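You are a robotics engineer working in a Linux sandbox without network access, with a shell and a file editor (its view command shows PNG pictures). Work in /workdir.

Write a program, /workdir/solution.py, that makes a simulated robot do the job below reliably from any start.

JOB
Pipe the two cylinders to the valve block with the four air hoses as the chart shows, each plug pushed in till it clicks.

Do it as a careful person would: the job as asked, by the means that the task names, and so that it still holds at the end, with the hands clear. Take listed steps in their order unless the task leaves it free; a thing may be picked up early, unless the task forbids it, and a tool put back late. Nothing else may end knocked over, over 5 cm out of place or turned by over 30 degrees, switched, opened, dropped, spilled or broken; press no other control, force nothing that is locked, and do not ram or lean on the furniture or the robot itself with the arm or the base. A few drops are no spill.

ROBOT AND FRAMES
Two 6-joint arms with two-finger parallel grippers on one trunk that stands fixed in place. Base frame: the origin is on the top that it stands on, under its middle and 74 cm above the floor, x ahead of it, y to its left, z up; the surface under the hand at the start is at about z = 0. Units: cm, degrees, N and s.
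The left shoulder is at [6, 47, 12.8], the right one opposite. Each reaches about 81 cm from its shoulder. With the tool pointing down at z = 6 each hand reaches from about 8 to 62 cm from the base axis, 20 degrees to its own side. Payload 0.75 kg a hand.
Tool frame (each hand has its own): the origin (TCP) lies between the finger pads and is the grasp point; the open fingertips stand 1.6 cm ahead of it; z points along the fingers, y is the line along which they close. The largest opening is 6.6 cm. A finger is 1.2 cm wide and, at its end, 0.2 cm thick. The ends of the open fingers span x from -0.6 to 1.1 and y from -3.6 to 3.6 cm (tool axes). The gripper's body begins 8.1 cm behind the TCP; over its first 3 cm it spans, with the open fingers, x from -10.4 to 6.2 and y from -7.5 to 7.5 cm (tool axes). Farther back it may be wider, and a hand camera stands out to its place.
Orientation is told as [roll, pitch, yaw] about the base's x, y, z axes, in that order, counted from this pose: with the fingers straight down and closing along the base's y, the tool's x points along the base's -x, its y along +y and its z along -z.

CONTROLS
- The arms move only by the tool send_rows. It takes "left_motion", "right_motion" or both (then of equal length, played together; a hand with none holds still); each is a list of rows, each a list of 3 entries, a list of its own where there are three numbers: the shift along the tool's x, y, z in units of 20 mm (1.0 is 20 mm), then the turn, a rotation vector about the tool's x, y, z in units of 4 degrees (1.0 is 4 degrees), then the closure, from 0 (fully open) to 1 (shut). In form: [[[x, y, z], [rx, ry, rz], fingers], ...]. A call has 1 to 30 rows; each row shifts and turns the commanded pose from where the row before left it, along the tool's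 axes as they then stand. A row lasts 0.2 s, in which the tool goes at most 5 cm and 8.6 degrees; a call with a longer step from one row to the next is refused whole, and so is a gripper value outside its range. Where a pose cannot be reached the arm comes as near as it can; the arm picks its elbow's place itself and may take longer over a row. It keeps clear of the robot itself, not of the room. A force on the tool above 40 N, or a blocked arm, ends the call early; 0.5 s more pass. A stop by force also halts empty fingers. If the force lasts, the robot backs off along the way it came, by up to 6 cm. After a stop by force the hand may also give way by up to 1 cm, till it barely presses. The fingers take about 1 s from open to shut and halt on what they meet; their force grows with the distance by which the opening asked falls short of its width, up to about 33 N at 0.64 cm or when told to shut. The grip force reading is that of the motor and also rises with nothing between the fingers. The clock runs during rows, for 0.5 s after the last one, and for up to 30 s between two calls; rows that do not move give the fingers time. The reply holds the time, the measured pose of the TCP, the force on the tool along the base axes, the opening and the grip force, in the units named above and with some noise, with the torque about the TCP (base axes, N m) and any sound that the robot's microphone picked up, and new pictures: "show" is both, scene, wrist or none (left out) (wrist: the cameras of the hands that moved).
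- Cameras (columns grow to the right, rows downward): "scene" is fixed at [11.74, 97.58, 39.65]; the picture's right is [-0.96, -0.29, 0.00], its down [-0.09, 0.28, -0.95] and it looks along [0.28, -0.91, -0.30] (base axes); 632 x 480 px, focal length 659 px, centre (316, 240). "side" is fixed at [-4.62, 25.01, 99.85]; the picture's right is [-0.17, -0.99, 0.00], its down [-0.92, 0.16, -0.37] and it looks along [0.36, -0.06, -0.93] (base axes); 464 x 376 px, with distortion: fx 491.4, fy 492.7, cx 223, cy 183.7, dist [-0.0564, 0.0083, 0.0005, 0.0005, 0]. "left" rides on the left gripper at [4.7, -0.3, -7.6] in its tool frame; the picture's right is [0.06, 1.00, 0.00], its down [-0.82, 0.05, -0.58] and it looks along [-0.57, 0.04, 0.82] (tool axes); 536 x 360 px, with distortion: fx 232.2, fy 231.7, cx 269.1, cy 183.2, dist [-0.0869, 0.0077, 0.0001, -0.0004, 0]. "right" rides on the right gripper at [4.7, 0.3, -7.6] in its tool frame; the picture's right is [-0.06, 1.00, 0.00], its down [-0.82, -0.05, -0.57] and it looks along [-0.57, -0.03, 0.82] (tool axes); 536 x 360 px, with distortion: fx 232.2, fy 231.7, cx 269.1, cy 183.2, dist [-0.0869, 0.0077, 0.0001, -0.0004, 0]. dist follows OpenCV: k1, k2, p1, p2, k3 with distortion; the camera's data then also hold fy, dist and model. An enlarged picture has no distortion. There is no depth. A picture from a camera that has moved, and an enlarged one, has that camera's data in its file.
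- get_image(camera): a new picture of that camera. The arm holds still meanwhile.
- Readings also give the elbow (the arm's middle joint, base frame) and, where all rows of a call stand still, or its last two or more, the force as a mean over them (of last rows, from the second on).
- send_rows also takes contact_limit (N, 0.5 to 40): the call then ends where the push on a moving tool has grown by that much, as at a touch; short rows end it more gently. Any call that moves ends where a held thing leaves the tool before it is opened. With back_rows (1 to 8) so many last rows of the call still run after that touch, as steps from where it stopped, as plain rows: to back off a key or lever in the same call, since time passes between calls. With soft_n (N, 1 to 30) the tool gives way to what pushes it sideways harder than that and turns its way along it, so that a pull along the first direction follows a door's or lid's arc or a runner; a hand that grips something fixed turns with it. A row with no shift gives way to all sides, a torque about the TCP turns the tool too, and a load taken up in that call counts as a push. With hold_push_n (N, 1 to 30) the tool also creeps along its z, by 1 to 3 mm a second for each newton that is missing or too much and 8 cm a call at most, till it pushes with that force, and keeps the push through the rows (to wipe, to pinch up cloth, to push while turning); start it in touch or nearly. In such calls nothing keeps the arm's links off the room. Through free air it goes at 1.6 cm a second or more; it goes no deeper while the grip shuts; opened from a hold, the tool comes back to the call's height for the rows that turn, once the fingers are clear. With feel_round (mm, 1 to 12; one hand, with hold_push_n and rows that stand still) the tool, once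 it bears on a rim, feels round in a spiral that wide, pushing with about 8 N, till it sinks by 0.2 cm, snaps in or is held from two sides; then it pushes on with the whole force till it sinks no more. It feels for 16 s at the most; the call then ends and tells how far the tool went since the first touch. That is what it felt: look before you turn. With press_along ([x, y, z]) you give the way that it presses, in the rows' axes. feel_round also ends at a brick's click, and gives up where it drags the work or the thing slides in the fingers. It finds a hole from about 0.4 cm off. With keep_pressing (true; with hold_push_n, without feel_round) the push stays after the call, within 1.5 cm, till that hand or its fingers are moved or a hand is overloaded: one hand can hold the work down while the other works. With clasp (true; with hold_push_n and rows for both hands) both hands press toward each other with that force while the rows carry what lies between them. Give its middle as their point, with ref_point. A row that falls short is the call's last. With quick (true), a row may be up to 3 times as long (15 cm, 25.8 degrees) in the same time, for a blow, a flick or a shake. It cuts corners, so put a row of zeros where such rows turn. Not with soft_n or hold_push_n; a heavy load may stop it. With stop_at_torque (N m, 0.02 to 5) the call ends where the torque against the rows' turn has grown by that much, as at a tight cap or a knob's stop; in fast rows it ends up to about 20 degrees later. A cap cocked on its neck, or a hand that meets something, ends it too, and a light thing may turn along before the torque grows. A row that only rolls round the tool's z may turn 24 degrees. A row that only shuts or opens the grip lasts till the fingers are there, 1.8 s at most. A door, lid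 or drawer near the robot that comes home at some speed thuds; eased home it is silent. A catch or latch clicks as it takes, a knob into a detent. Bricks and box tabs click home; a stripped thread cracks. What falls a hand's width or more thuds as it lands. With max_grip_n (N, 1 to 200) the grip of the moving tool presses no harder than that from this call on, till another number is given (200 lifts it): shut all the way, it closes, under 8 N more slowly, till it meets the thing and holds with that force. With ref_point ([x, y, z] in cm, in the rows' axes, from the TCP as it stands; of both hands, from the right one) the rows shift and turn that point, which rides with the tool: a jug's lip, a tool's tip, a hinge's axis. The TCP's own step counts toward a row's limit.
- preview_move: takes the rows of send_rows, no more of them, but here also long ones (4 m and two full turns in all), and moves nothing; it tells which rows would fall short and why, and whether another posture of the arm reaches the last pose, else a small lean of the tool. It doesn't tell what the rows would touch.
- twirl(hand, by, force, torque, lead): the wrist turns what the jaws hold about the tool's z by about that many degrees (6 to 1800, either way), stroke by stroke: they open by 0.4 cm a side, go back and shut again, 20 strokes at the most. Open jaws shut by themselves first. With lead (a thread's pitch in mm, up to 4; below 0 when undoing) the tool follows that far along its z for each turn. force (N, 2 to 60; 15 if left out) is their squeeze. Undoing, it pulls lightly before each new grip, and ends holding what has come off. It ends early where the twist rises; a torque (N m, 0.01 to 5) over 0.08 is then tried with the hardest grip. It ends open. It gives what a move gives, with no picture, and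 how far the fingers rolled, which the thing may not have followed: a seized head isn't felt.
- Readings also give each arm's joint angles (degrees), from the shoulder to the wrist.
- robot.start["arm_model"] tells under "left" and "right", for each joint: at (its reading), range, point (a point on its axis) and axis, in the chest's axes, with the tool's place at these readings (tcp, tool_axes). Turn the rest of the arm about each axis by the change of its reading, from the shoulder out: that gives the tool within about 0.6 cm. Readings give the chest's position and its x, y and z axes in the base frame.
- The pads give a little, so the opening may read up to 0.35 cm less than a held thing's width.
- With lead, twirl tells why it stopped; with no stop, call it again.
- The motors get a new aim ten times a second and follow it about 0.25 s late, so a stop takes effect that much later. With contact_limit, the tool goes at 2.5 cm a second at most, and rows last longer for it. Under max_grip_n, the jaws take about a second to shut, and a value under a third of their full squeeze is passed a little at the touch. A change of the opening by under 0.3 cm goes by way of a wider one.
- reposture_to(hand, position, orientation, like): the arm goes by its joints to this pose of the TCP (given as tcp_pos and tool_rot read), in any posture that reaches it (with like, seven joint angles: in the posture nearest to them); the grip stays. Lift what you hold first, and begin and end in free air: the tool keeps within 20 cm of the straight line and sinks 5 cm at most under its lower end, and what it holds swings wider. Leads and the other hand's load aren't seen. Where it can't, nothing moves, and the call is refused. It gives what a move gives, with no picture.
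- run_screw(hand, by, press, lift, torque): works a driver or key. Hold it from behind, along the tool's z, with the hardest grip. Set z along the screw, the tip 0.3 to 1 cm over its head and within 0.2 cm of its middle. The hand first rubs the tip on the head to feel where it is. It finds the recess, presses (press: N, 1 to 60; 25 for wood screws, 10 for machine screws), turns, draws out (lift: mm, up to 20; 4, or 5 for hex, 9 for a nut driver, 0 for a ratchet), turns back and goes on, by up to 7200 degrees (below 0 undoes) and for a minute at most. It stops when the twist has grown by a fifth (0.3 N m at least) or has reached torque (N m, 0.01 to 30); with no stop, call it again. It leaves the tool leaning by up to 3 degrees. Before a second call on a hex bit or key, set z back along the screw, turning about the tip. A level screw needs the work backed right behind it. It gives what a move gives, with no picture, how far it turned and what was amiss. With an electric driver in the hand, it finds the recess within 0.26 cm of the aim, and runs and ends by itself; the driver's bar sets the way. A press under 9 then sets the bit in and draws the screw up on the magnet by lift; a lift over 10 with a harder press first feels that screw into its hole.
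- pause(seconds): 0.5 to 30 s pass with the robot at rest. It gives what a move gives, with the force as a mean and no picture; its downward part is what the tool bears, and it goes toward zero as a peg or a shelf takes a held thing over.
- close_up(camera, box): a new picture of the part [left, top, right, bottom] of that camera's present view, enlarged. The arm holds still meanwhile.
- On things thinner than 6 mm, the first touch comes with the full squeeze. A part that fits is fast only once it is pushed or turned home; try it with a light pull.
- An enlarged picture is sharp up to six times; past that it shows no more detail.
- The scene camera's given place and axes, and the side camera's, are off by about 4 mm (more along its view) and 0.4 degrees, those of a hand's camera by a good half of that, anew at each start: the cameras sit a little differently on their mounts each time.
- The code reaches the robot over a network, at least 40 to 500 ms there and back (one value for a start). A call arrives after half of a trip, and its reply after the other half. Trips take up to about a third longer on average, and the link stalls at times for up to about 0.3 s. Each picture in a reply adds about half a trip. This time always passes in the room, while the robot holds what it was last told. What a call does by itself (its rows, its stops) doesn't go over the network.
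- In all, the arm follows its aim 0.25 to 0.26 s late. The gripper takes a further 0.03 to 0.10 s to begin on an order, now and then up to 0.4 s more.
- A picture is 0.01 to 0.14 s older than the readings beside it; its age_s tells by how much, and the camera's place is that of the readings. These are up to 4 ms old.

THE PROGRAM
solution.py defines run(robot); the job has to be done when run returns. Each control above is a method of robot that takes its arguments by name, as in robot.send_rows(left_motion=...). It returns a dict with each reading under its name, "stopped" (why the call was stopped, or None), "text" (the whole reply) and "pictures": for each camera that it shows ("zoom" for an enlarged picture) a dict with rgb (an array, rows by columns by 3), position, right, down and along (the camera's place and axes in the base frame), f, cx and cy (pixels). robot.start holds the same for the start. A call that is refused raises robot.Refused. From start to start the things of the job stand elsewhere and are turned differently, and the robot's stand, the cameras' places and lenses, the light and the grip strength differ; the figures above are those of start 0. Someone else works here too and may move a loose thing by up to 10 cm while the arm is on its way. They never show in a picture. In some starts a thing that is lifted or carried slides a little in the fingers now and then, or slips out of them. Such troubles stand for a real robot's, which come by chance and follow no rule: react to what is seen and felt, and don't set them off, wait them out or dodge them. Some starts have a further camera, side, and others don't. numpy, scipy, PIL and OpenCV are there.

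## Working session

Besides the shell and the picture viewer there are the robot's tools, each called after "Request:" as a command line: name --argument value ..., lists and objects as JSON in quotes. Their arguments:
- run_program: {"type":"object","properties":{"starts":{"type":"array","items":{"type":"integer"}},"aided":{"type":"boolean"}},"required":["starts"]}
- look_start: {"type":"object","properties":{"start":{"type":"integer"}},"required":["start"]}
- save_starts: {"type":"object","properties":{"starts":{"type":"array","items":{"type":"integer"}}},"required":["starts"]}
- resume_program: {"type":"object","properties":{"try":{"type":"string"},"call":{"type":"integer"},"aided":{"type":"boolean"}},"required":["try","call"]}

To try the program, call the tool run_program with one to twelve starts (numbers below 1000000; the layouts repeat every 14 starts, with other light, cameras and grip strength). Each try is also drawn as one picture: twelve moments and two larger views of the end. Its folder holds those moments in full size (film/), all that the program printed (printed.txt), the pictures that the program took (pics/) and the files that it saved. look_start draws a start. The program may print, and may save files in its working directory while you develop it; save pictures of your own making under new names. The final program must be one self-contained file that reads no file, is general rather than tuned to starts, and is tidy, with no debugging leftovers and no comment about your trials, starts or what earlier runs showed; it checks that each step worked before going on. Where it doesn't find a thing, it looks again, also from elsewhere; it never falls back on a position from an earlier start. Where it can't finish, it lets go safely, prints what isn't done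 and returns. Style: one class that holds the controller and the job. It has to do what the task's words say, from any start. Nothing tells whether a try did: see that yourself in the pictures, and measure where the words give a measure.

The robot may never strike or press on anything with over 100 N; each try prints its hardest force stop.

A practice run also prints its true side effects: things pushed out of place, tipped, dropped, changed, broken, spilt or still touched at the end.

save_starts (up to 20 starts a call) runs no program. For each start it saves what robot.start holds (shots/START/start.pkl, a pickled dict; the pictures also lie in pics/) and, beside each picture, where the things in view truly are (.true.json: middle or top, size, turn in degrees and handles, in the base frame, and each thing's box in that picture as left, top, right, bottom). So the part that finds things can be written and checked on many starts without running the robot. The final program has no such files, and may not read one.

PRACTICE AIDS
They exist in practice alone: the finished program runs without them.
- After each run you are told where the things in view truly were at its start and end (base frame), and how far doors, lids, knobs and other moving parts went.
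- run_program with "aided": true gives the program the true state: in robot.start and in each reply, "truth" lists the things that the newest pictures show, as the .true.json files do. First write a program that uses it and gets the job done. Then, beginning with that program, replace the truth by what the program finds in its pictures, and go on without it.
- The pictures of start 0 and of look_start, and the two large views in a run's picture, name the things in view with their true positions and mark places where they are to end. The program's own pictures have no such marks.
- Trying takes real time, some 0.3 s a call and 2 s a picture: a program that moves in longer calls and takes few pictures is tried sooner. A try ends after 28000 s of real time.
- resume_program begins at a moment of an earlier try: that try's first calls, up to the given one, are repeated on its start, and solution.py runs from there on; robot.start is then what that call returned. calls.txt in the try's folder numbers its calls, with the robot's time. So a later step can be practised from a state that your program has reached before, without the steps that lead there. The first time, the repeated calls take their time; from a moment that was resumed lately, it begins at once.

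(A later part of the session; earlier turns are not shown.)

View /workdir/v/a.png

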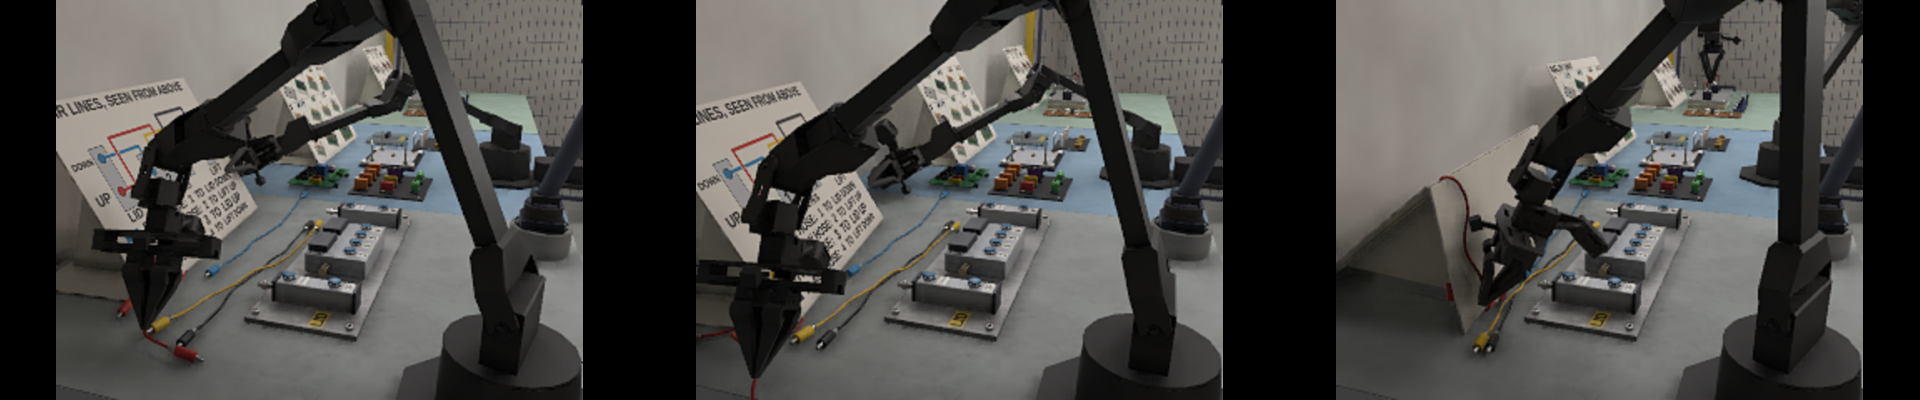

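```bash
cd /workdir; for r in runs/048_start* runs/049_start{108,94,38,56,60,67,75}; do echo "== $r"; grep -E "hold_chart|brace_chart" $r/trace.txt | tail -2 | cut -c1-110; grep -E "> pinch" $r/trace.txt | cut -c1-30; grep "> haul" $r/trace.txt | awk '{printf "%s:%s/%s ", $3,$4,$9} END {print ""}'; done
```

```text
== runs/048_start10
37 hold_chart<draw_out 65.0 [ 30.   -18.41   9.5 ] F [-5.3, -2.1, 3.8] w 0.36 R  
38 lead<brace_chart 66.1 [ 30.   -18.41   9.46] F [-5.2, 5.2, 23.4] w 0.33 R  
    > pinch 2 10 [ -24.68   64
0.0:0.6/0.33 1.9:4.5/0.33 3.5:5.7/0.35 3.9:13.5/0.35 4.8:14.4/0.34 6.3:16.6/0.36 7.8:17.2/0.36 8.8:18.1/0.36 9.4:19.3/0.36 10.4:18.7/0.36 10.9:21.8/0.36 11.2:17.6/0.36 12.2:21.4/0.36 12.8:21.8/0.35 13.9:21.0/0.35 14.3:19.7/0.35 15.0:14.0/0.35 15.6:20.8/0.35 15.9:20.6/0.35 17.4:20.0/0.36 17.7:20.0/0.36 18.5:14.6/0.36 20.3:15.5/0.37 20.6:19.9/0.37 20.9:19.5/0.35 21.6:21.8/0.36 21.9:19.9/0.36 22.6:12.2/0.34 23.1:17.8/0.34 23.7:17.6/0.34 25.2:15.8/0.37 26.4:13.9/0.35 26.9:17.4/0.35 27.6:18.7/0.35 28.0:19.8/0.34 28.6:17.6/0.34 29.2:15.8/0.34 34.7:-0.2/0.35 36.8:0.7/0.35 38.8:1.3/0.35 
== runs/048_start108
37 hold_chart<draw_out 67.4 [ 30.11 -18.28   9.59] F [-6.6, -3.5, 4.3] w 0.33 R  
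38 lead<brace_chart 68.5 [ 30.12 -18.27   9.55] F [-6.2, 4.9, 23.8] w 0.35 R  
    > pinch 2 10 [ -24.76   65
0.0:-0.4/0.35 2.0:4.6/0.34 3.4:6.1/0.34 3.8:12.1/0.34 4.9:12.0/0.34 6.3:17.4/0.35 7.7:17.4/0.35 8.3:19.7/0.35 9.0:20.5/0.35 10.4:18.7/0.35 11.0:13.4/0.35 11.9:21.4/0.35 12.1:21.6/0.38 13.3:20.9/0.37 13.6:21.6/0.37 14.4:13.0/0.37 14.7:22.1/0.37 14.9:18.2/0.35 15.2:23.6/0.35 15.6:18.4/0.35 15.9:23.0/0.35 16.3:18.6/0.35 17.1:21.7/0.36 17.7:22.0/0.38 18.5:13.3/0.36 19.1:20.0/0.36 19.3:20.2/0.33 20.1:21.7/0.36 20.4:19.8/0.36 21.1:10.6/0.37 21.7:18.3/0.34 22.3:18.4/0.34 22.6:20.2/0.38 23.1:17.2/0.38 23.8:14.4/0.38 24.5:17.8/0.35 24.8:19.3/0.35 26.6:15.8/0.35 27.2:13.5/0.35 27.5:17.7/0.35 27.7:18.9/0.35 28.1:22.0/0.36 28.4:16.3/0.36 33.4:-0.4/0.36 35.6:-0.3/0.36 37.9:-0.8/0.36 
== runs/048_start14
37 hold_chart<draw_out 61.0 [ 30.37 -17.41   9.03] F [-1.1, -0.6, 1.5] w 0.34 R  
38 lead<brace_chart 62.0 [ 30.36 -17.39   8.99] F [-10.5, 0.7, 22.4] w 0.34 R  
    > pinch 3.5 7 [ -28.59   5
0.0:-0.2/0.34 2.0:5.1/0.34 4.0:5.1/0.34 4.6:12.5/0.34 5.1:18.6/0.34 5.9:13.7/0.37 7.4:20.7/0.38 8.6:15.5/0.38 9.3:22.1/0.38 9.5:16.1/0.38 10.7:23.1/0.38 11.1:23.4/0.38 11.7:19.1/0.35 11.9:23.2/0.35 12.5:12.1/0.35 12.8:24.9/0.35 13.0:16.3/0.37 13.3:25.6/0.37 13.6:16.7/0.37 14.3:25.0/0.37 14.5:17.9/0.37 14.8:24.1/0.37 15.1:17.6/0.37 15.4:24.9/0.37 15.6:15.9/0.37 16.3:22.8/0.37 16.6:19.7/0.37 17.7:21.2/0.38 17.9:22.6/0.39 18.5:15.9/0.38 18.8:22.6/0.38 19.1:20.2/0.38 20.1:21.1/0.39 20.4:22.3/0.39 20.9:16.7/0.39 21.5:21.6/0.39 21.8:22.6/0.38 22.6:21.0/0.39 22.9:19.6/0.4 23.5:16.5/0.39 24.0:20.3/0.39 24.6:20.9/0.38 27.9:-1.1/0.39 31.2:0.8/0.38 33.2:1.0/0.38 35.2:0.5/0.38 
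== runs/048_start18
37 hold_chart<draw_out 64.3 [ 30.2  -17.46   9.23] F [-5.3, -2.5, 3.2] w 0.36 R  
38 lead<brace_chart 65.4 [ 30.19 -17.45   9.21] F [-5.8, 5.0, 23.3] w 0.32 R  
    > pinch 3.5 7 [ -28.87   5
0.0:-0.2/0.32 2.0:4.2/0.34 3.7:5.0/0.34 4.3:11.0/0.34 4.8:16.3/0.38 6.1:18.1/0.35 7.2:18.2/0.35 8.0:20.9/0.35 8.4:21.8/0.35 9.6:18.7/0.35 10.2:15.7/0.35 10.9:22.3/0.35 11.2:21.7/0.35 12.4:18.7/0.35 13.9:12.2/0.35 14.4:20.5/0.35 15.2:18.8/0.35 15.5:24.2/0.35 15.8:17.3/0.36 16.4:23.0/0.36 16.9:19.9/0.36 17.7:21.5/0.35 18.1:21.1/0.35 19.4:14.3/0.35 20.2:19.7/0.35 20.7:21.4/0.35 22.0:20.4/0.35 22.9:16.6/0.35 23.4:19.2/0.35 24.0:19.7/0.35 24.5:22.6/0.36 25.3:19.2/0.36 26.0:18.9/0.36 31.1:0.7/0.35 33.2:0.8/0.35 35.4:1.1/0.35 
== runs/048_start19
50 hold_chart<draw_out 91.6 [30.33 17.35  8.48] F [0.5, 1.0, 0.9] w 0.34   
51 lead<brace_chart 92.7 [30.27 17.66  8.48] F [0.1, -5.7, 17.4] w 0.34   
    > pinch 3.5 7 [  -4.61   4
0.0:5.9/0.34 1.9:9.6/0.34 3.4:12.3/0.33 4.2:18.8/0.33 4.7:8.7/0.33 6.5:16.2/0.33 8.3:15.5/0.35 12.0:4.7/0.36 14.2:4.9/0.36 16.3:5.1/0.36 
== runs/048_start24
38 hold_chart<draw_out 62.3 [ 29.99 -18.46   9.46] F [-4.0, -1.2, 3.1] w 0.36 R  
39 lead<brace_chart 63.3 [ 29.99 -18.45   9.42] F [-11.1, -0.2, 24.1] w 0.35 R  
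    > pinch 2 10 [ -24.59   65
0.0:-0.5/0.35 1.8:4.2/0.32 3.3:6.8/0.32 3.6:12.6/0.32 4.6:14.4/0.37 6.5:12.3/0.37 7.9:18.0/0.37 8.7:18.9/0.37 9.6:18.0/0.37 10.5:21.1/0.37 10.7:21.3/0.37 11.9:20.5/0.36 12.1:20.0/0.36 12.9:12.9/0.36 13.4:20.3/0.36 13.8:21.0/0.37 14.8:20.9/0.36 15.1:18.9/0.36 15.8:12.9/0.36 16.8:18.8/0.35 17.0:18.6/0.35 18.7:18.7/0.35 19.6:13.2/0.35 20.2:14.9/0.35 20.4:17.1/0.35 21.4:13.4/0.35 25.3:8.6/0.35 27.2:9.6/0.35 29.3:8.0/0.35 30.2:12.5/0.35 30.9:16.8/0.35 31.2:20.2/0.34 31.3:19.1/0.34 31.5:18.4/0.34 32.0:17.6/0.34 32.3:19.9/0.31 32.4:19.2/0.31 32.7:19.1/0.35 33.2:17.5/0.35 33.6:18.6/0.35 33.7:19.0/0.35 34.0:18.9/0.35 34.6:17.1/0.35 35.0:19.5/0.35 35.2:18.6/0.35 35.5:19.9/0.35 36.3:16.9/0.35 36.7:16.9/0.35 36.8:18.1/0.35 42.8:-1.3/0.36 44.5:0.8/0.35 46.9:2.0/0.35 
== runs/048_start25
37 hold_chart<draw_out 67.3 [ 30.27 -17.55   8.91] F [-1.6, -2.1, 1.3] w 0.33 R  
38 lead<brace_chart 68.5 [ 30.24 -17.76   8.86] F [-4.7, 6.1, 23.1] w 0.31 R  
    > pinch 3.5 7 [ -28.98   5
0.0:-0.6/0.31 2.1:3.2/0.31 4.1:4.5/0.31 5.7:7.7/0.31 6.1:14.1/0.31 7.4:15.8/0.33 8.3:19.4/0.34 8.9:20.0/0.34 10.1:21.8/0.36 10.4:21.2/0.36 10.9:13.2/0.36 11.2:23.7/0.36 11.6:15.9/0.34 12.1:24.3/0.34 12.5:16.4/0.34 13.5:21.5/0.34 13.9:21.7/0.34 14.8:21.3/0.35 15.1:21.5/0.35 15.6:14.9/0.35 16.2:22.0/0.35 16.7:19.3/0.34 17.9:20.2/0.34 19.4:16.7/0.34 20.0:16.8/0.34 20.8:18.4/0.34 21.5:20.8/0.34 23.2:5.3/0.34 28.1:0.7/0.34 30.3:-0.3/0.34 32.4:0.4/0.34 
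== runs/048_start38
37 hold_chart<draw_out 73.1 [ 30.02 -18.73   9.48] F [-7.3, -4.0, 3.2] w 0.38 R  
38 lead<brace_chart 74.4 [ 30.02 -18.72   9.43] F [-7.0, 4.1, 23.8] w 0.35 R  
    > pinch 2 10 [ -24.44   64
0.0:-0.8/0.35 2.0:4.9/0.35 3.4:6.5/0.39 3.9:12.7/0.39 4.9:15.9/0.4 6.5:12.6/0.41 7.8:17.1/0.41 8.6:19.7/0.41 9.6:15.3/0.41 11.2:20.0/0.41 11.4:20.5/0.38 12.7:21.0/0.37 13.1:20.2/0.44 13.8:14.9/0.43 14.2:21.2/0.43 15.5:14.2/0.37 16.1:21.8/0.37 17.0:17.3/0.37 17.5:21.9/0.37 18.4:16.2/0.37 19.1:19.8/0.37 19.7:19.6/0.37 20.8:20.4/0.53 22.8:14.8/0.47 23.7:15.7/0.47 24.3:17.9/0.47 25.1:19.7/0.46 26.2:17.2/0.46 26.9:19.2/0.42 33.2:0.1/0.36 35.1:-0.5/0.35 37.2:0.7/0.35 
== runs/048_start52
37 hold_chart<draw_out 63.0 [ 29.96 -18.34   9.44] F [-7.8, -3.1, 3.8] w 0.34 R  
38 lead<brace_chart 64.1 [ 29.96 -18.34   9.4 ] F [-5.6, 4.5, 23.1] w 0.34 R  
    > pinch 2 10 [ -24.63   64
0.0:0.5/0.34 2.0:4.0/0.34 3.5:5.8/0.34 3.8:12.2/0.34 4.8:12.7/0.35 6.3:17.5/0.38 7.7:17.0/0.38 8.8:16.4/0.38 9.9:19.1/0.38 10.5:18.5/0.38 11.3:21.3/0.38 11.6:21.0/0.37 13.0:19.1/0.37 13.3:21.4/0.38 14.0:15.0/0.38 14.4:22.3/0.38 14.6:18.2/0.38 15.7:23.2/0.38 16.0:18.3/0.38 16.6:15.0/0.38 17.0:17.5/0.38 17.8:20.6/0.38 18.6:22.2/0.35 19.2:15.2/0.35 19.9:13.2/0.35 21.3:14.6/0.35 21.5:20.6/0.35 21.8:17.5/0.35 22.1:22.1/0.35 22.6:15.4/0.35 23.3:14.7/0.35 23.8:17.6/0.35 26.6:10.3/0.35 28.7:10.1/0.35 30.3:14.1/0.36 30.9:13.5/0.36 31.2:19.4/0.36 36.7:0.4/0.35 38.8:0.9/0.35 41.2:1.2/0.35 
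== runs/048_start66
37 hold_chart<draw_out 64.9 [ 30.08 -18.42   9.58] F [3.3, 2.2, 3.4] w 0.36 R  
38 lead<brace_chart 66.0 [ 30.07 -18.42   9.54] F [-8.9, 3.4, 23.6] w 0.33 R  
    > pinch 2 10 [ -24.5    64
0.0:-0.5/0.33 2.0:4.5/0.33 3.6:6.1/0.33 4.3:10.5/0.33 4.9:15.0/0.33 6.2:17.0/0.36 7.3:18.7/0.36 8.6:17.1/0.36 9.8:17.9/0.36 10.4:20.1/0.36 10.9:16.2/0.36 12.2:20.0/0.36 12.7:14.5/0.37 13.9:20.5/0.37 14.7:19.2/0.37 15.8:21.1/0.36 16.1:19.8/0.35 16.9:14.8/0.35 17.9:18.6/0.35 18.4:20.7/0.35 19.2:21.6/0.38 19.6:18.7/0.38 20.3:13.1/0.38 21.0:18.9/0.38 21.7:18.3/0.38 22.7:19.1/0.38 23.1:17.8/0.38 24.0:14.7/0.38 24.8:18.4/0.37 25.3:18.7/0.37 25.8:21.3/0.37 26.2:19.2/0.37 26.8:14.3/0.37 27.4:16.6/0.36 28.0:17.8/0.36 33.4:0.1/0.35 35.7:-0.0/0.35 37.9:0.5/0.35 
== runs/048_start80
39 hold_chart<draw_out 64.5 [ 30.01 -18.57   9.5 ] F [-10.3, -4.8, 4.4] w 0.35 R  
40 lead<brace_chart 65.6 [ 30.02 -18.56   9.46] F [-14.0, -1.2, 23.6] w 0.33 R  
    > pinch 2 10 [ -24.49   65
0.0:-1.2/0.33 1.8:4.2/0.33 3.4:6.1/0.33 3.6:13.2/0.33 4.9:10.7/0.33 6.6:15.0/0.33 8.2:17.9/0.34 8.6:19.8/0.34 9.5:14.3/0.34 10.9:20.0/0.35 11.3:20.7/0.35 12.5:21.2/0.37 12.7:20.7/0.37 13.5:14.0/0.37 13.8:23.5/0.36 14.1:17.1/0.36 15.0:22.8/0.36 15.7:18.3/0.36 16.2:20.7/0.36 16.9:19.2/0.36 17.8:20.4/0.38 18.2:17.6/0.38 18.9:13.6/0.38 19.9:18.2/0.34 20.5:17.9/0.34 22.1:14.6/0.37 22.8:16.4/0.37 23.7:14.7/0.37 24.3:18.7/0.36 24.8:19.7/0.36 25.4:20.5/0.38 25.8:16.3/0.38 26.5:13.7/0.37 27.0:17.4/0.36 27.6:18.5/0.36 32.8:-0.5/0.38 34.9:-0.0/0.38 36.8:0.6/0.38 
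== runs/048_start94
37 hold_chart<draw_out 65.1 [ 29.99 -18.45   9.43] F [1.5, 2.0, 3.9] w 0.33 R  
38 lead<brace_chart 66.4 [ 29.99 -18.45   9.39] F [-8.0, 4.1, 23.6] w 0.33 R  
    > pinch 2 10 [ -24.6    64
0.0:0.4/0.33 2.0:4.4/0.33 3.5:6.3/0.33 3.8:13.0/0.33 4.8:15.9/0.37 6.6:15.1/0.37 7.9:16.4/0.37 8.9:18.7/0.37 9.9:17.1/0.37 11.1:19.2/0.34 11.5:22.9/0.34 12.7:17.9/0.36 13.5:13.9/0.36 13.8:21.2/0.36 14.1:18.9/0.33 15.3:22.4/0.35 15.6:19.9/0.35 16.3:11.7/0.35 17.0:20.7/0.35 17.8:15.8/0.35 18.2:20.9/0.35 18.7:17.7/0.35 19.5:22.4/0.36 19.9:19.1/0.36 20.5:12.5/0.36 21.4:17.3/0.36 22.0:18.2/0.36 22.5:21.5/0.37 23.8:11.3/0.37 24.6:12.9/0.38 25.1:18.3/0.38 25.5:17.1/0.38 25.9:22.1/0.37 26.2:17.5/0.37 26.8:14.4/0.36 27.5:17.2/0.39 28.0:16.5/0.39 33.4:-1.1/0.34 35.2:0.8/0.33 37.4:0.4/0.33 
== runs/049_start108
37 hold_chart<draw_out 66.0 [ 30.02 -18.54   9.41] F [-8.1, -3.8, 3.1] w 0.34 R  
38 lead<brace_chart 67.1 [ 30.02 -18.54   9.37] F [-6.2, 3.7, 22.7] w 0.34 R  
    > pinch 2 10 [ -24.49   65
0.0:-1.2/0.34 2.1:4.5/0.35 3.5:5.7/0.35 3.9:13.0/0.35 4.9:15.2/0.34 6.4:17.8/0.36 7.2:17.5/0.36 8.1:19.3/0.36 9.1:18.9/0.36 9.8:18.8/0.36 10.4:20.3/0.36 11.3:20.8/0.33 12.5:20.4/0.37 12.7:20.5/0.37 13.5:13.9/0.37 13.8:22.6/0.37 14.0:17.8/0.35 15.0:23.2/0.35 16.0:15.4/0.35 16.6:14.5/0.35 17.6:18.7/0.35 18.1:21.5/0.35 18.4:22.0/0.34 20.0:13.4/0.34 20.6:15.3/0.34 20.9:17.5/0.34 21.2:19.9/0.34 21.9:22.1/0.38 23.1:14.8/0.34 24.2:15.1/0.34 24.6:17.5/0.36 24.9:17.9/0.36 25.3:20.1/0.37 25.7:18.9/0.37 26.4:14.3/0.37 26.9:17.3/0.35 27.6:17.8/0.35 28.0:20.8/0.35 28.5:17.8/0.37 33.4:-0.3/0.35 35.6:-0.6/0.35 37.7:0.3/0.35 
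== runs/049_start94
37 hold_chart<draw_out 65.2 [ 30.01 -18.21   9.46] F [-8.8, -3.8, 4.3] w 0.37 R  
38 lead<brace_chart 66.6 [ 30.01 -18.21   9.41] F [-7.7, 2.3, 24.1] w 0.35 R  
    > pinch 2 10 [ -24.79   64
0.0:0.1/0.35 2.0:4.7/0.35 3.4:5.8/0.35 3.7:12.0/0.35 4.6:16.0/0.33 6.1:17.0/0.35 7.6:17.1/0.35 8.2:19.3/0.35 9.2:17.0/0.35 10.5:18.8/0.35 11.1:20.5/0.35 11.4:18.6/0.35 12.6:20.2/0.37 12.9:23.2/0.37 13.9:21.5/0.35 14.2:20.5/0.35 14.8:13.7/0.35 15.1:21.3/0.35 15.4:21.0/0.35 16.4:22.2/0.35 16.7:18.1/0.35 17.3:12.2/0.35 18.0:20.1/0.35 18.3:15.5/0.35 18.8:19.4/0.35 19.5:18.0/0.35 19.9:21.5/0.37 20.1:16.0/0.37 20.8:12.8/0.37 21.4:19.3/0.35 22.2:16.8/0.35 22.7:20.7/0.36 23.0:16.5/0.36 23.7:13.8/0.36 24.1:18.7/0.38 24.8:17.4/0.38 25.1:20.6/0.37 25.5:17.6/0.37 26.2:13.9/0.36 31.5:-0.4/0.34 33.6:-0.6/0.34 35.8:1.2/0.34 
== runs/049_start38
37 hold_chart<draw_out 72.0 [ 29.91 -18.36   9.28] F [-5.4, -3.4, 2.0] w 0.35 R  
38 lead<brace_chart 73.3 [ 29.89 -18.37   9.23] F [-7.6, 5.3, 23.3] w 0.38 R  
    > pinch 2 10 [ -24.86   64
0.0:-0.4/0.38 2.0:4.4/0.38 3.3:6.3/0.38 3.6:12.5/0.38 5.0:13.2/0.36 6.6:17.4/0.37 7.3:18.7/0.41 8.0:19.2/0.41 9.1:18.3/0.41 10.1:20.2/0.38 10.3:21.1/0.38 11.7:13.1/0.4 12.4:16.9/0.39 12.8:18.1/0.39 13.2:20.6/0.39 14.5:21.7/0.39 14.9:22.0/0.39 15.6:12.8/0.39 16.0:21.7/0.39 16.8:18.7/0.39 17.4:21.3/0.38 18.2:19.1/0.38 19.1:22.6/0.42 19.5:18.1/0.38 20.3:15.0/0.38 22.4:13.4/0.37 24.1:15.2/0.37 24.4:20.0/0.37 24.7:18.5/0.37 25.2:22.1/0.41 25.7:17.6/0.41 26.5:15.5/0.37 27.2:17.6/0.37 28.0:17.3/0.37 28.5:19.3/0.41 29.0:19.8/0.42 29.8:15.3/0.41 35.9:0.9/0.4 37.7:1.1/0.39 40.0:1.0/0.39 
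== runs/049_start56
38 hold_chart<draw_out 67.4 [ 30.38 -17.5    9.18] F [-0.4, -1.3, 1.4] w 0.32 R  
39 lead<brace_chart 68.5 [ 30.37 -17.51   9.15] F [-5.6, 5.4, 22.9] w 0.32 R  
    > pinch 3.5 7 [ -28.48   5
0.0:-0.4/0.32 1.9:3.9/0.3 3.7:5.2/0.3 4.4:11.8/0.3 4.8:18.6/0.3 6.0:11.5/0.33 7.9:17.3/0.33 8.4:21.0/0.34 8.7:17.3/0.33 10.0:20.6/0.34 10.4:23.1/0.34 11.2:21.7/0.34 11.5:19.9/0.34 12.1:15.0/0.34 12.5:25.1/0.34 12.8:17.0/0.34 13.1:24.8/0.34 13.4:16.0/0.34 13.8:25.9/0.34 14.1:16.7/0.34 14.9:24.0/0.34 15.2:18.4/0.34 15.5:22.7/0.34 15.8:20.0/0.34 17.1:21.4/0.37 17.4:19.9/0.35 17.9:16.6/0.35 18.3:23.9/0.35 20.2:10.1/0.35 21.4:12.8/0.35 24.5:8.7/0.35 26.7:7.0/0.35 28.3:12.8/0.35 28.5:18.1/0.35 28.8:23.0/0.35 29.1:21.1/0.35 29.2:22.2/0.35 29.6:20.4/0.35 30.1:19.3/0.35 30.4:21.0/0.35 30.6:24.3/0.35 30.9:23.2/0.35 31.3:15.6/0.35 31.6:21.0/0.35 31.9:21.9/0.35 32.0:22.2/0.35 32.3:20.4/0.35 32.8:18.9/0.35 33.1:22.8/0.35 33.3:20.9/0.35 33.5:21.5/0.35 34.0:18.3/0.35 34.3:22.4/0.35 34.5:21.0/0.35 34.8:20.6/0.35 35.3:22.5/0.35 39.2:-0.5/0.35 41.3:1.1/0.35 43.5:1.4/0.35 
== runs/049_start60
37 hold_chart<draw_out 67.5 [ 30.33 -17.51   9.16] F [-6.1, -3.6, 1.2] w 0.33 R  
38 lead<brace_chart 68.6 [ 30.32 -17.52   9.13] F [-3.9, 6.6, 23.4] w 0.33 R  
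    > pinch 3.5 7 [ -28.8    5
0.0:-0.1/0.33 2.0:4.2/0.33 3.7:5.6/0.33 4.5:10.9/0.33 5.3:16.1/0.37 6.2:18.2/0.38 7.5:17.3/0.38 8.2:20.3/0.38 8.9:19.6/0.38 10.4:20.7/0.39 10.9:18.5/0.39 11.6:14.8/0.38 12.5:21.0/0.38 13.4:17.4/0.33 14.8:19.4/0.37 16.2:17.6/0.36 16.6:20.8/0.36 17.1:18.8/0.36 17.7:21.2/0.36 18.5:20.7/0.36 20.1:17.7/0.36 20.7:17.2/0.36 21.4:19.5/0.36 22.2:21.3/0.35 23.0:21.1/0.44 23.4:19.8/0.45 26.9:-2.7/0.4 30.2:0.3/0.39 32.2:-0.5/0.39 
== runs/049_start67
38 hold_chart<draw_out 62.2 [ 30.41 -17.81   8.96] F [-2.6, -1.5, 1.4] w 0.34 R  
39 lead<brace_chart 63.3 [ 30.38 -17.85   8.95] F [-0.7, 8.4, 22.2] w 0.34 R  
    > pinch 3.5 7 [ -28.64   5
0.0:-0.6/0.34 2.1:3.3/0.34 4.0:4.5/0.34 5.1:8.7/0.34 5.5:15.4/0.33 6.7:17.5/0.37 7.8:19.0/0.37 8.6:18.7/0.37 9.5:20.1/0.37 9.8:22.0/0.37 10.9:18.4/0.35 12.2:13.3/0.35 12.9:20.0/0.35 13.2:23.7/0.35 14.2:17.2/0.35 14.7:19.1/0.35 17.5:8.5/0.35 19.6:9.5/0.35 22.0:6.1/0.35 24.1:7.7/0.35 24.7:14.5/0.35 25.5:19.3/0.35 25.8:22.1/0.35 26.2:22.5/0.35 26.5:21.3/0.35 26.9:19.1/0.35 27.3:21.9/0.35 27.7:22.4/0.35 28.1:22.4/0.34 28.5:19.1/0.34 28.9:22.5/0.34 29.2:21.6/0.34 29.6:21.6/0.36 30.0:20.9/0.36 30.3:22.4/0.36 30.7:21.4/0.34 31.1:21.2/0.36 31.6:22.4/0.36 31.8:21.3/0.36 32.3:21.0/0.36 35.7:-3.1/0.36 38.8:1.7/0.36 41.1:1.7/0.36 
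== runs/049_start75
51 hold_chart<draw_out 82.0 [30.44 17.32  8.5 ] F [1.5, 1.0, -0.1] w 0.34   
52 lead<brace_chart 82.8 [30.4  17.37  8.49] F [0.3, -6.9, 19.1] w 0.34   
    > pinch 3.5 7 [  -4.62   4
0.0:-4.0/0.34 1.9:9.6/0.34 3.7:9.5/0.34 4.2:19.7/0.35 4.6:4.5/0.35 5.8:18.1/0.35 7.4:17.1/0.36 8.9:15.6/0.38 13.0:5.9/0.36 14.8:4.7/0.36 16.8:4.5/0.36 
```

```bash
cd /workdir/dev; cat p1_geo.py | sed -n 1,95p; cat off2.py; cat devlog.py; cat stub.py
```

```text
from collections import Counter
from contextlib import suppress
from itertools import product
from types import SimpleNamespace

import cv2
import numpy as np
from scipy import ndimage
from scipy.optimize import least_squares, linear_sum_assignment
from scipy.spatial.transform import Rotation

UP = np.array([0.0, 0.0, 1.0])
COLOURS = ('black', 'blue', 'red', 'yellow')

# The plate, in its own frame: the origin lies on the table under the middle of the valve row.
PORTS = {'1': (0, 5.4), '2': (0, 1.8), '3': (0, -1.8), '4': (0, -5.4),
         'LID DOWN': (5.6, 16.5), 'LID UP': (-0.8, 16.5),
         'LIFT DOWN': (5.6, -16.5), 'LIFT UP': (-0.8, -16.5)}
PORT_TOP = 4.6
# From right to left, so that the hand, which comes from the left, keeps out of the finished loops.
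ORDER = ('LIFT DOWN', '4', '2', 'LIFT UP', '1', 'LID DOWN', 'LID UP', '3')
FITTINGS = np.array(
    [[-5.3, 9.7, -23, 23, 0, 0.8], [-2.8, 6.3, -7.6, 7.6, 0, 3.8], [3, 6.2, -6.6, 6.6, 0, 5],
     [2.4, 3.6, -9.8, 9.8, 1.6, 2.8]]
    + [box for y in (-16.5, 16.5) for box in ([-4, 7.6, y - 1.6, y + 1.6, 0, 3.9],
                                              [7.6, 10.2, y - 0.6, y + 0.6, 1.6, 2.8])]
    + [[x - 0.9, x + 0.9, y - 0.9, y + 0.9, 0, PORT_TOP] for x, y in PORTS.values()])

# Turned parts as (place along the axis, radius). A plug's axis runs from its middle to its pin.
BARREL = ((1.235, 0.555), (1.15, 0.632), (-1.16, 0.632), (-1.36, 0.485))
PIN = ((2.21, 0.15), (1.98, 0.27), (1.235, 0.27))
FERRULE = ((-1.36, 0.41), (-2.16, 0.29))
COLLAR = ((0, 0.72), (-0.06, 0.828), (-0.3, 0.828))
MOUTH = ((0, 0.395),)
PLUG_RADIUS, PLUG_HALF, HOSE_RADIUS, HOSE_LENGTH = 0.65, 2.2, 0.3, 42

# The chart: its lower edge ahead of the valve row, its size, and each port's dot as (to the left, up the board).
CHART_EDGE, CHART_HALF_WIDTH, CHART_LENGTH, CHART_LEAN = 25.2, 21.0, 30.5, 31
CHART_DOTS = {'1': (4.55, 16.25), '2': (1.55, 16.25), '3': (-1.55, 16.25), '4': (-4.55, 16.25),
              'LID DOWN': (13.8, 21), 'LID UP': (13.8, 15.5), 'LIFT DOWN': (-13.8, 21), 'LIFT UP': (-13.8, 15.5)}

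# The arms.
SHOULDERS = {'left': np.array([6.0, 47.0, 12.8]), 'right': np.array([6.0, -47.0, 12.8])}
UPPER_ARM, FOREARM, HAND, ELBOW_OFFSET = 30.585, 30.0, 19.97, 11.227
JOINT_LOW = np.array([-175, -104, 2, -175, -105, -175.0])
JOINT_HIGH = np.array([175, 70, 178, 175, 126, 175.0])
JOINT_PLAY = np.array([0.12, 0.5, 0.3, 0, 0, 0])
JOINT_SLIGHT = np.array([0.04, 0.15, 0.07, 0, 0, 0])
JOINT_STIFFNESS = np.array([1.0, 3.5, 3.5, 0.95, 2.8, 1.0])  # N m per degree
MOST_LAG = 7.5  # degrees by which a joint may trail its command
FLANGE = np.array([[0, 0, 1.0], [0, 1, 0], [-1, 0, 0]])
FINGERS_DOWN = np.diag([-1.0, 1.0, -1.0])
FULL_OPENING = 6.6
GRIP_ANGLE = 60
FIRM_ANGLES, OTHER_ANGLES = (GRIP_ANGLE, 65, 55), (75, 90, 105, 120)
GRIP_AHEAD = 1.2
FINGERTIPS = np.array([[0.88, -3.3, 1.6], [0.88, 3.3, 1.6]])
FINGER_SECTIONS = ((1.6, -0.6, 0.9, 0, 0.2), (0.4, -0.8, 1.2, 0, 0.8), (-1, -1.1, 1.5, 0.1, 1.4),
                   (-2.5, -1.4, 1.9, 0.3, 2), (-4, -1.8, 2.3, 0.5, 2.4), (-5.5, -2, 2.6, 0.7, 2.6),
                   (-7, -1.5, 1.5, 0.8, 2.6))
HAND_BOXES = (((-2.2, 2.4), (-7.5, 7.5), (-10.8, -8.1), (3, 9, 2)), ((4, 6.2), (-1.2, 1.2), (-9.6, -7.5), (2, 2, 2)),
              ((-10.4, -4), (-2.3, 2.3), (-12.5, -8.6), (4, 3, 2)), ((-2.7, 2.7), (-3, 3), (-21, -13), (2, 2, 3)))

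HELD_ALONG = np.array([np.sin(np.radians(GRIP_ANGLE)), 0, np.cos(np.radians(GRIP_ANGLE))])
HELD_CENTRE = UP * GRIP_AHEAD + HELD_ALONG * 0.15
TRAVEL_HEIGHT = 21
ATTEMPTS, CHOOSY_ATTEMPTS = 14, 8
# On the plate: what lies right of WORK_EDGE is not part of the job; finished loops hang right of LOOPS_EDGE.
WORK_EDGE, LOOPS_EDGE, WALL = -34, 9, 42
PULL_ANGLE, TOW_HEIGHT = 10, 2.5
# Ways to pinch the chart's side edge: how deep, and at which yaw.
PINCHES = ((3.5, 7), (2, 7), (2, 10), (1.2, 13))
# Where a hose is let hang, and along which heading from its first port it is then trailed.
TRAILS = {'1': (18.5, 30, 53), '2': (17, 27.5, 55), '3': (17, 27, 55), '4': (17, 27, 56),
          'LID DOWN': (27, 31.5, 35), 'LID UP': (25, 31, 30), 'LIFT DOWN': (15, 27, 64), 'LIFT UP': (15, 27, 56)}

# Poses to look from: the tool's place on the plate, with its yaw, tilt and roll.
PLATE_SPOTS = ((22, 17), (28, 17), (17, 20), (24, 27), (26, 7), (34, 17))
RIGHT_PLATE_POSES = ((0, -13, 27, 10, 5, 15), (3, -10, 24, 10, 0, 35), (-2, -10, 28, 20, 0, 25))
CALIBRATION_POSES = {'left': ((3, 9, 20, 10, -10, 30), (3, -6, 20, 0, 0, 20), (3, 1, 20, 5, -5, -25),
                              (5, 4, 22, -45, -10, -25), (-5, 9, 23, -30, 30, 20), (-12, 10, 29, -40, 30, 25)),
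                     'right': ((1, -15, 27, 0, 5, 10), (9, -16, 27, 0, -10, 45), (1, -12, 25, 5, 10, 40),
                               (3, -11, 21, 15, 0, 45), (2, -14, 25, 50, 5, 30))}
CHART_POSES = ((2, 3, 25, 0, 70), (0, 14, 26, -25, 60), (6, 0, 27, 0, 62), (4, 8, 23, -12, 68))
EDGE_POSES = ((10, -5, 24, -35, 12), (15, 24, 27, 0, 0))
CATCH_POSES = ((6, -2, 0, 0), (9, -2, 0, 8), (9, 2, -35, 15), (12, 5, -40, 25), (14, 8, -40, 35))
CHECK_HEADINGS = (-45, -80, -20, -110, 20, -135)
SURVEY_POSES = ((13, 19, 29, 0, 0), (14, 31, 27, 0, 0), (14, 4, 27, 0, 0), (2, 16, 30, 0, -5), (4, -4, 28, 0, -5),
                (20, 28, 26, 20, 10), (-6, 4, 30, 0, -10), (12, -12, 25, -20, 5))


# Geometry

def unit(v):
    return np.asarray(v, float) / np.linalg.norm(v)
from devlog import *
import glob
from lib import mont,load
def logof(run):
    L=pickle.load(open(sorted(glob.glob(f'/workdir/runs/{run}*'))[0]+'/log.pkl','rb'))
    for o in L:
        for p in o['pictures'].values(): p['rgb']=cv2.imdecode(p['rgb'],1)
    return L
def restore(run,cls=Job):
    L=logof(run);n=int(sorted(glob.glob(f'/workdir/runs/{run}*'))[0].split('start')[1]);a=cls(SimpleNamespace(start=load(n%14),Refused=ValueError));a.note=lambda *w,**k:None
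    a.gains=grey_gains([o for o in L if o.get('pictures')][1]['pictures']['left']['rgb'])
    a.adopt([x for x in L if x.get('side','left')=='left'][-1]['cal'])
    return a,L
def at(a,L,i):
    a.now=[x for x in L[:i] if 'left_gripper_width' in x][-1];a.seated=L[i-1]['seated'];a.adopt(L[i-1]['cal'])
    return a.view_of(list(L[i-1]['pictures'].values())[0])
import sys,pickle,inspect,os
from p4_job import *
np.set_printoptions(precision=2,suppress=True,linewidth=170,legacy='1.25')
SKIP={'call','send','follow','line','shift','grip','nudge','travel','look','<lambda>','<genexpr>','<listcomp>'}
def overlay(v,fits,txt):
    im=np.clip((np.maximum(v.rgb,0)/255)**.7*255,0,255).astype(np.uint8).copy()
    for f in fits:
        for h in f.hulls: cv2.polylines(im,[(h*16).astype(np.int32)],True,(0,255,0),1,cv2.LINE_AA,4)
    cv2.putText(im,txt,(3,15),0,.5,(255,0,255),2);return im
def pack(o):
    o=dict(o);o['pictures']={k:dict(p,rgb=cv2.imencode('.jpg',p['rgb'],[cv2.IMWRITE_JPEG_QUALITY,98,cv2.IMWRITE_JPEG_SAMPLING_FACTOR,cv2.IMWRITE_JPEG_SAMPLING_FACTOR_444])[1]) for k,p in (o.get('pictures') or {}).items()};return o
class Logged:
    MAXT=10;MAXC=800
    log=[];fits=[]
    def note(s,*w,view=None,fits=()):
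        print('    >',*w)
        if w[0]=='TROUBLE':
            s.ntr=getattr(s,'ntr',0)+1
            if s.ntr>=s.MAXT: raise KeyboardInterrupt
        if view is not None: s.fits.append((len(s.log),w[0],cv2.imencode('.jpg',overlay(view,fits,f'{len(s.log)} {w[0]}')[...,::-1])[1]))
    def call(s,name,**k):
        st=[];f=sys._getframe(1)
        while f:
            if f.f_code.co_name not in SKIP and '/dev/' in f.f_code.co_filename: st.append(f.f_code.co_name)
            f=f.f_back
        if len(s.log)>s.MAXC: raise KeyboardInterrupt
        o=super().call(name,**k);o=dict(o);o['tag']='<'.join(st[:2]);o['call']=name;o['args']=k;o['cal']=s.calibration;o['seated']=dict(s.seated);o['chart']=s.chart;o['side']=s.side;s.log.append(o)
        ex=[l[:70] for l in o['text'].split('\n') if l.startswith(('heard','the left tool went'))]
        if 'left_tcp_pos' in o and name!='get_image':
            p,R=s.pose();print(len(s.log),o['tag'],o['time'],((p-s.origin)@s.plate_axes),'F',o[s.side+'_ft_force'],'w',o[s.side+'_gripper_width'],'R'*(s.side=='right'),(o['stopped'] or '')[:90],ex or '')
        else:
            T=o.get('truth') or [];P=s.where(HELD_CENTRE);tr=[t for t in T if t['name'].endswith('plug') and 'hose' in t['name']]
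            ch=[(t['centre'],t['yaw']) for t in T if t['name']=='air line chart' and (abs(t['yaw']+90)>.5 or abs(t['centre'][1]-15)>.3)]
            row=min((18.3,23.3,28.3),key=lambda r:abs(r-s.origin[0]));P=(P-s.origin)@s.plate_axes
            tr=sorted(((t['name'].split()[0],(np.array(t['centre'])-[row,15,0]).round(1),t['tilt']) for t in tr),key=lambda t:np.linalg.norm(t[1]-P))[:1]
            print(len(s.log),'PIC',o['tag'],*tr,ch or '',ex or '')
        return o
    def go(s):
        s.log.clear();s.fits.clear();out=sys.stdout;sys.stdout=open('trace.txt','w',buffering=1)
        try: s.run()
        except KeyboardInterrupt: print('ABORT')
        finally: sys.stdout=out;print(''.join([l[:150] for l in open('trace.txt') if any(w in l for w in('TROUBLE','DONE','ABORT','Not done'))][-6:]));pickle.dump([pack(o) for o in s.log],open('log.pkl','wb'));pickle.dump(s.fits,open('fits.pkl','wb'))
class X(Logged,Job): pass
import sys; sys.path.insert(0,'/workdir/dev')
from devlog import *
def run(robot): X(robot).go()
```

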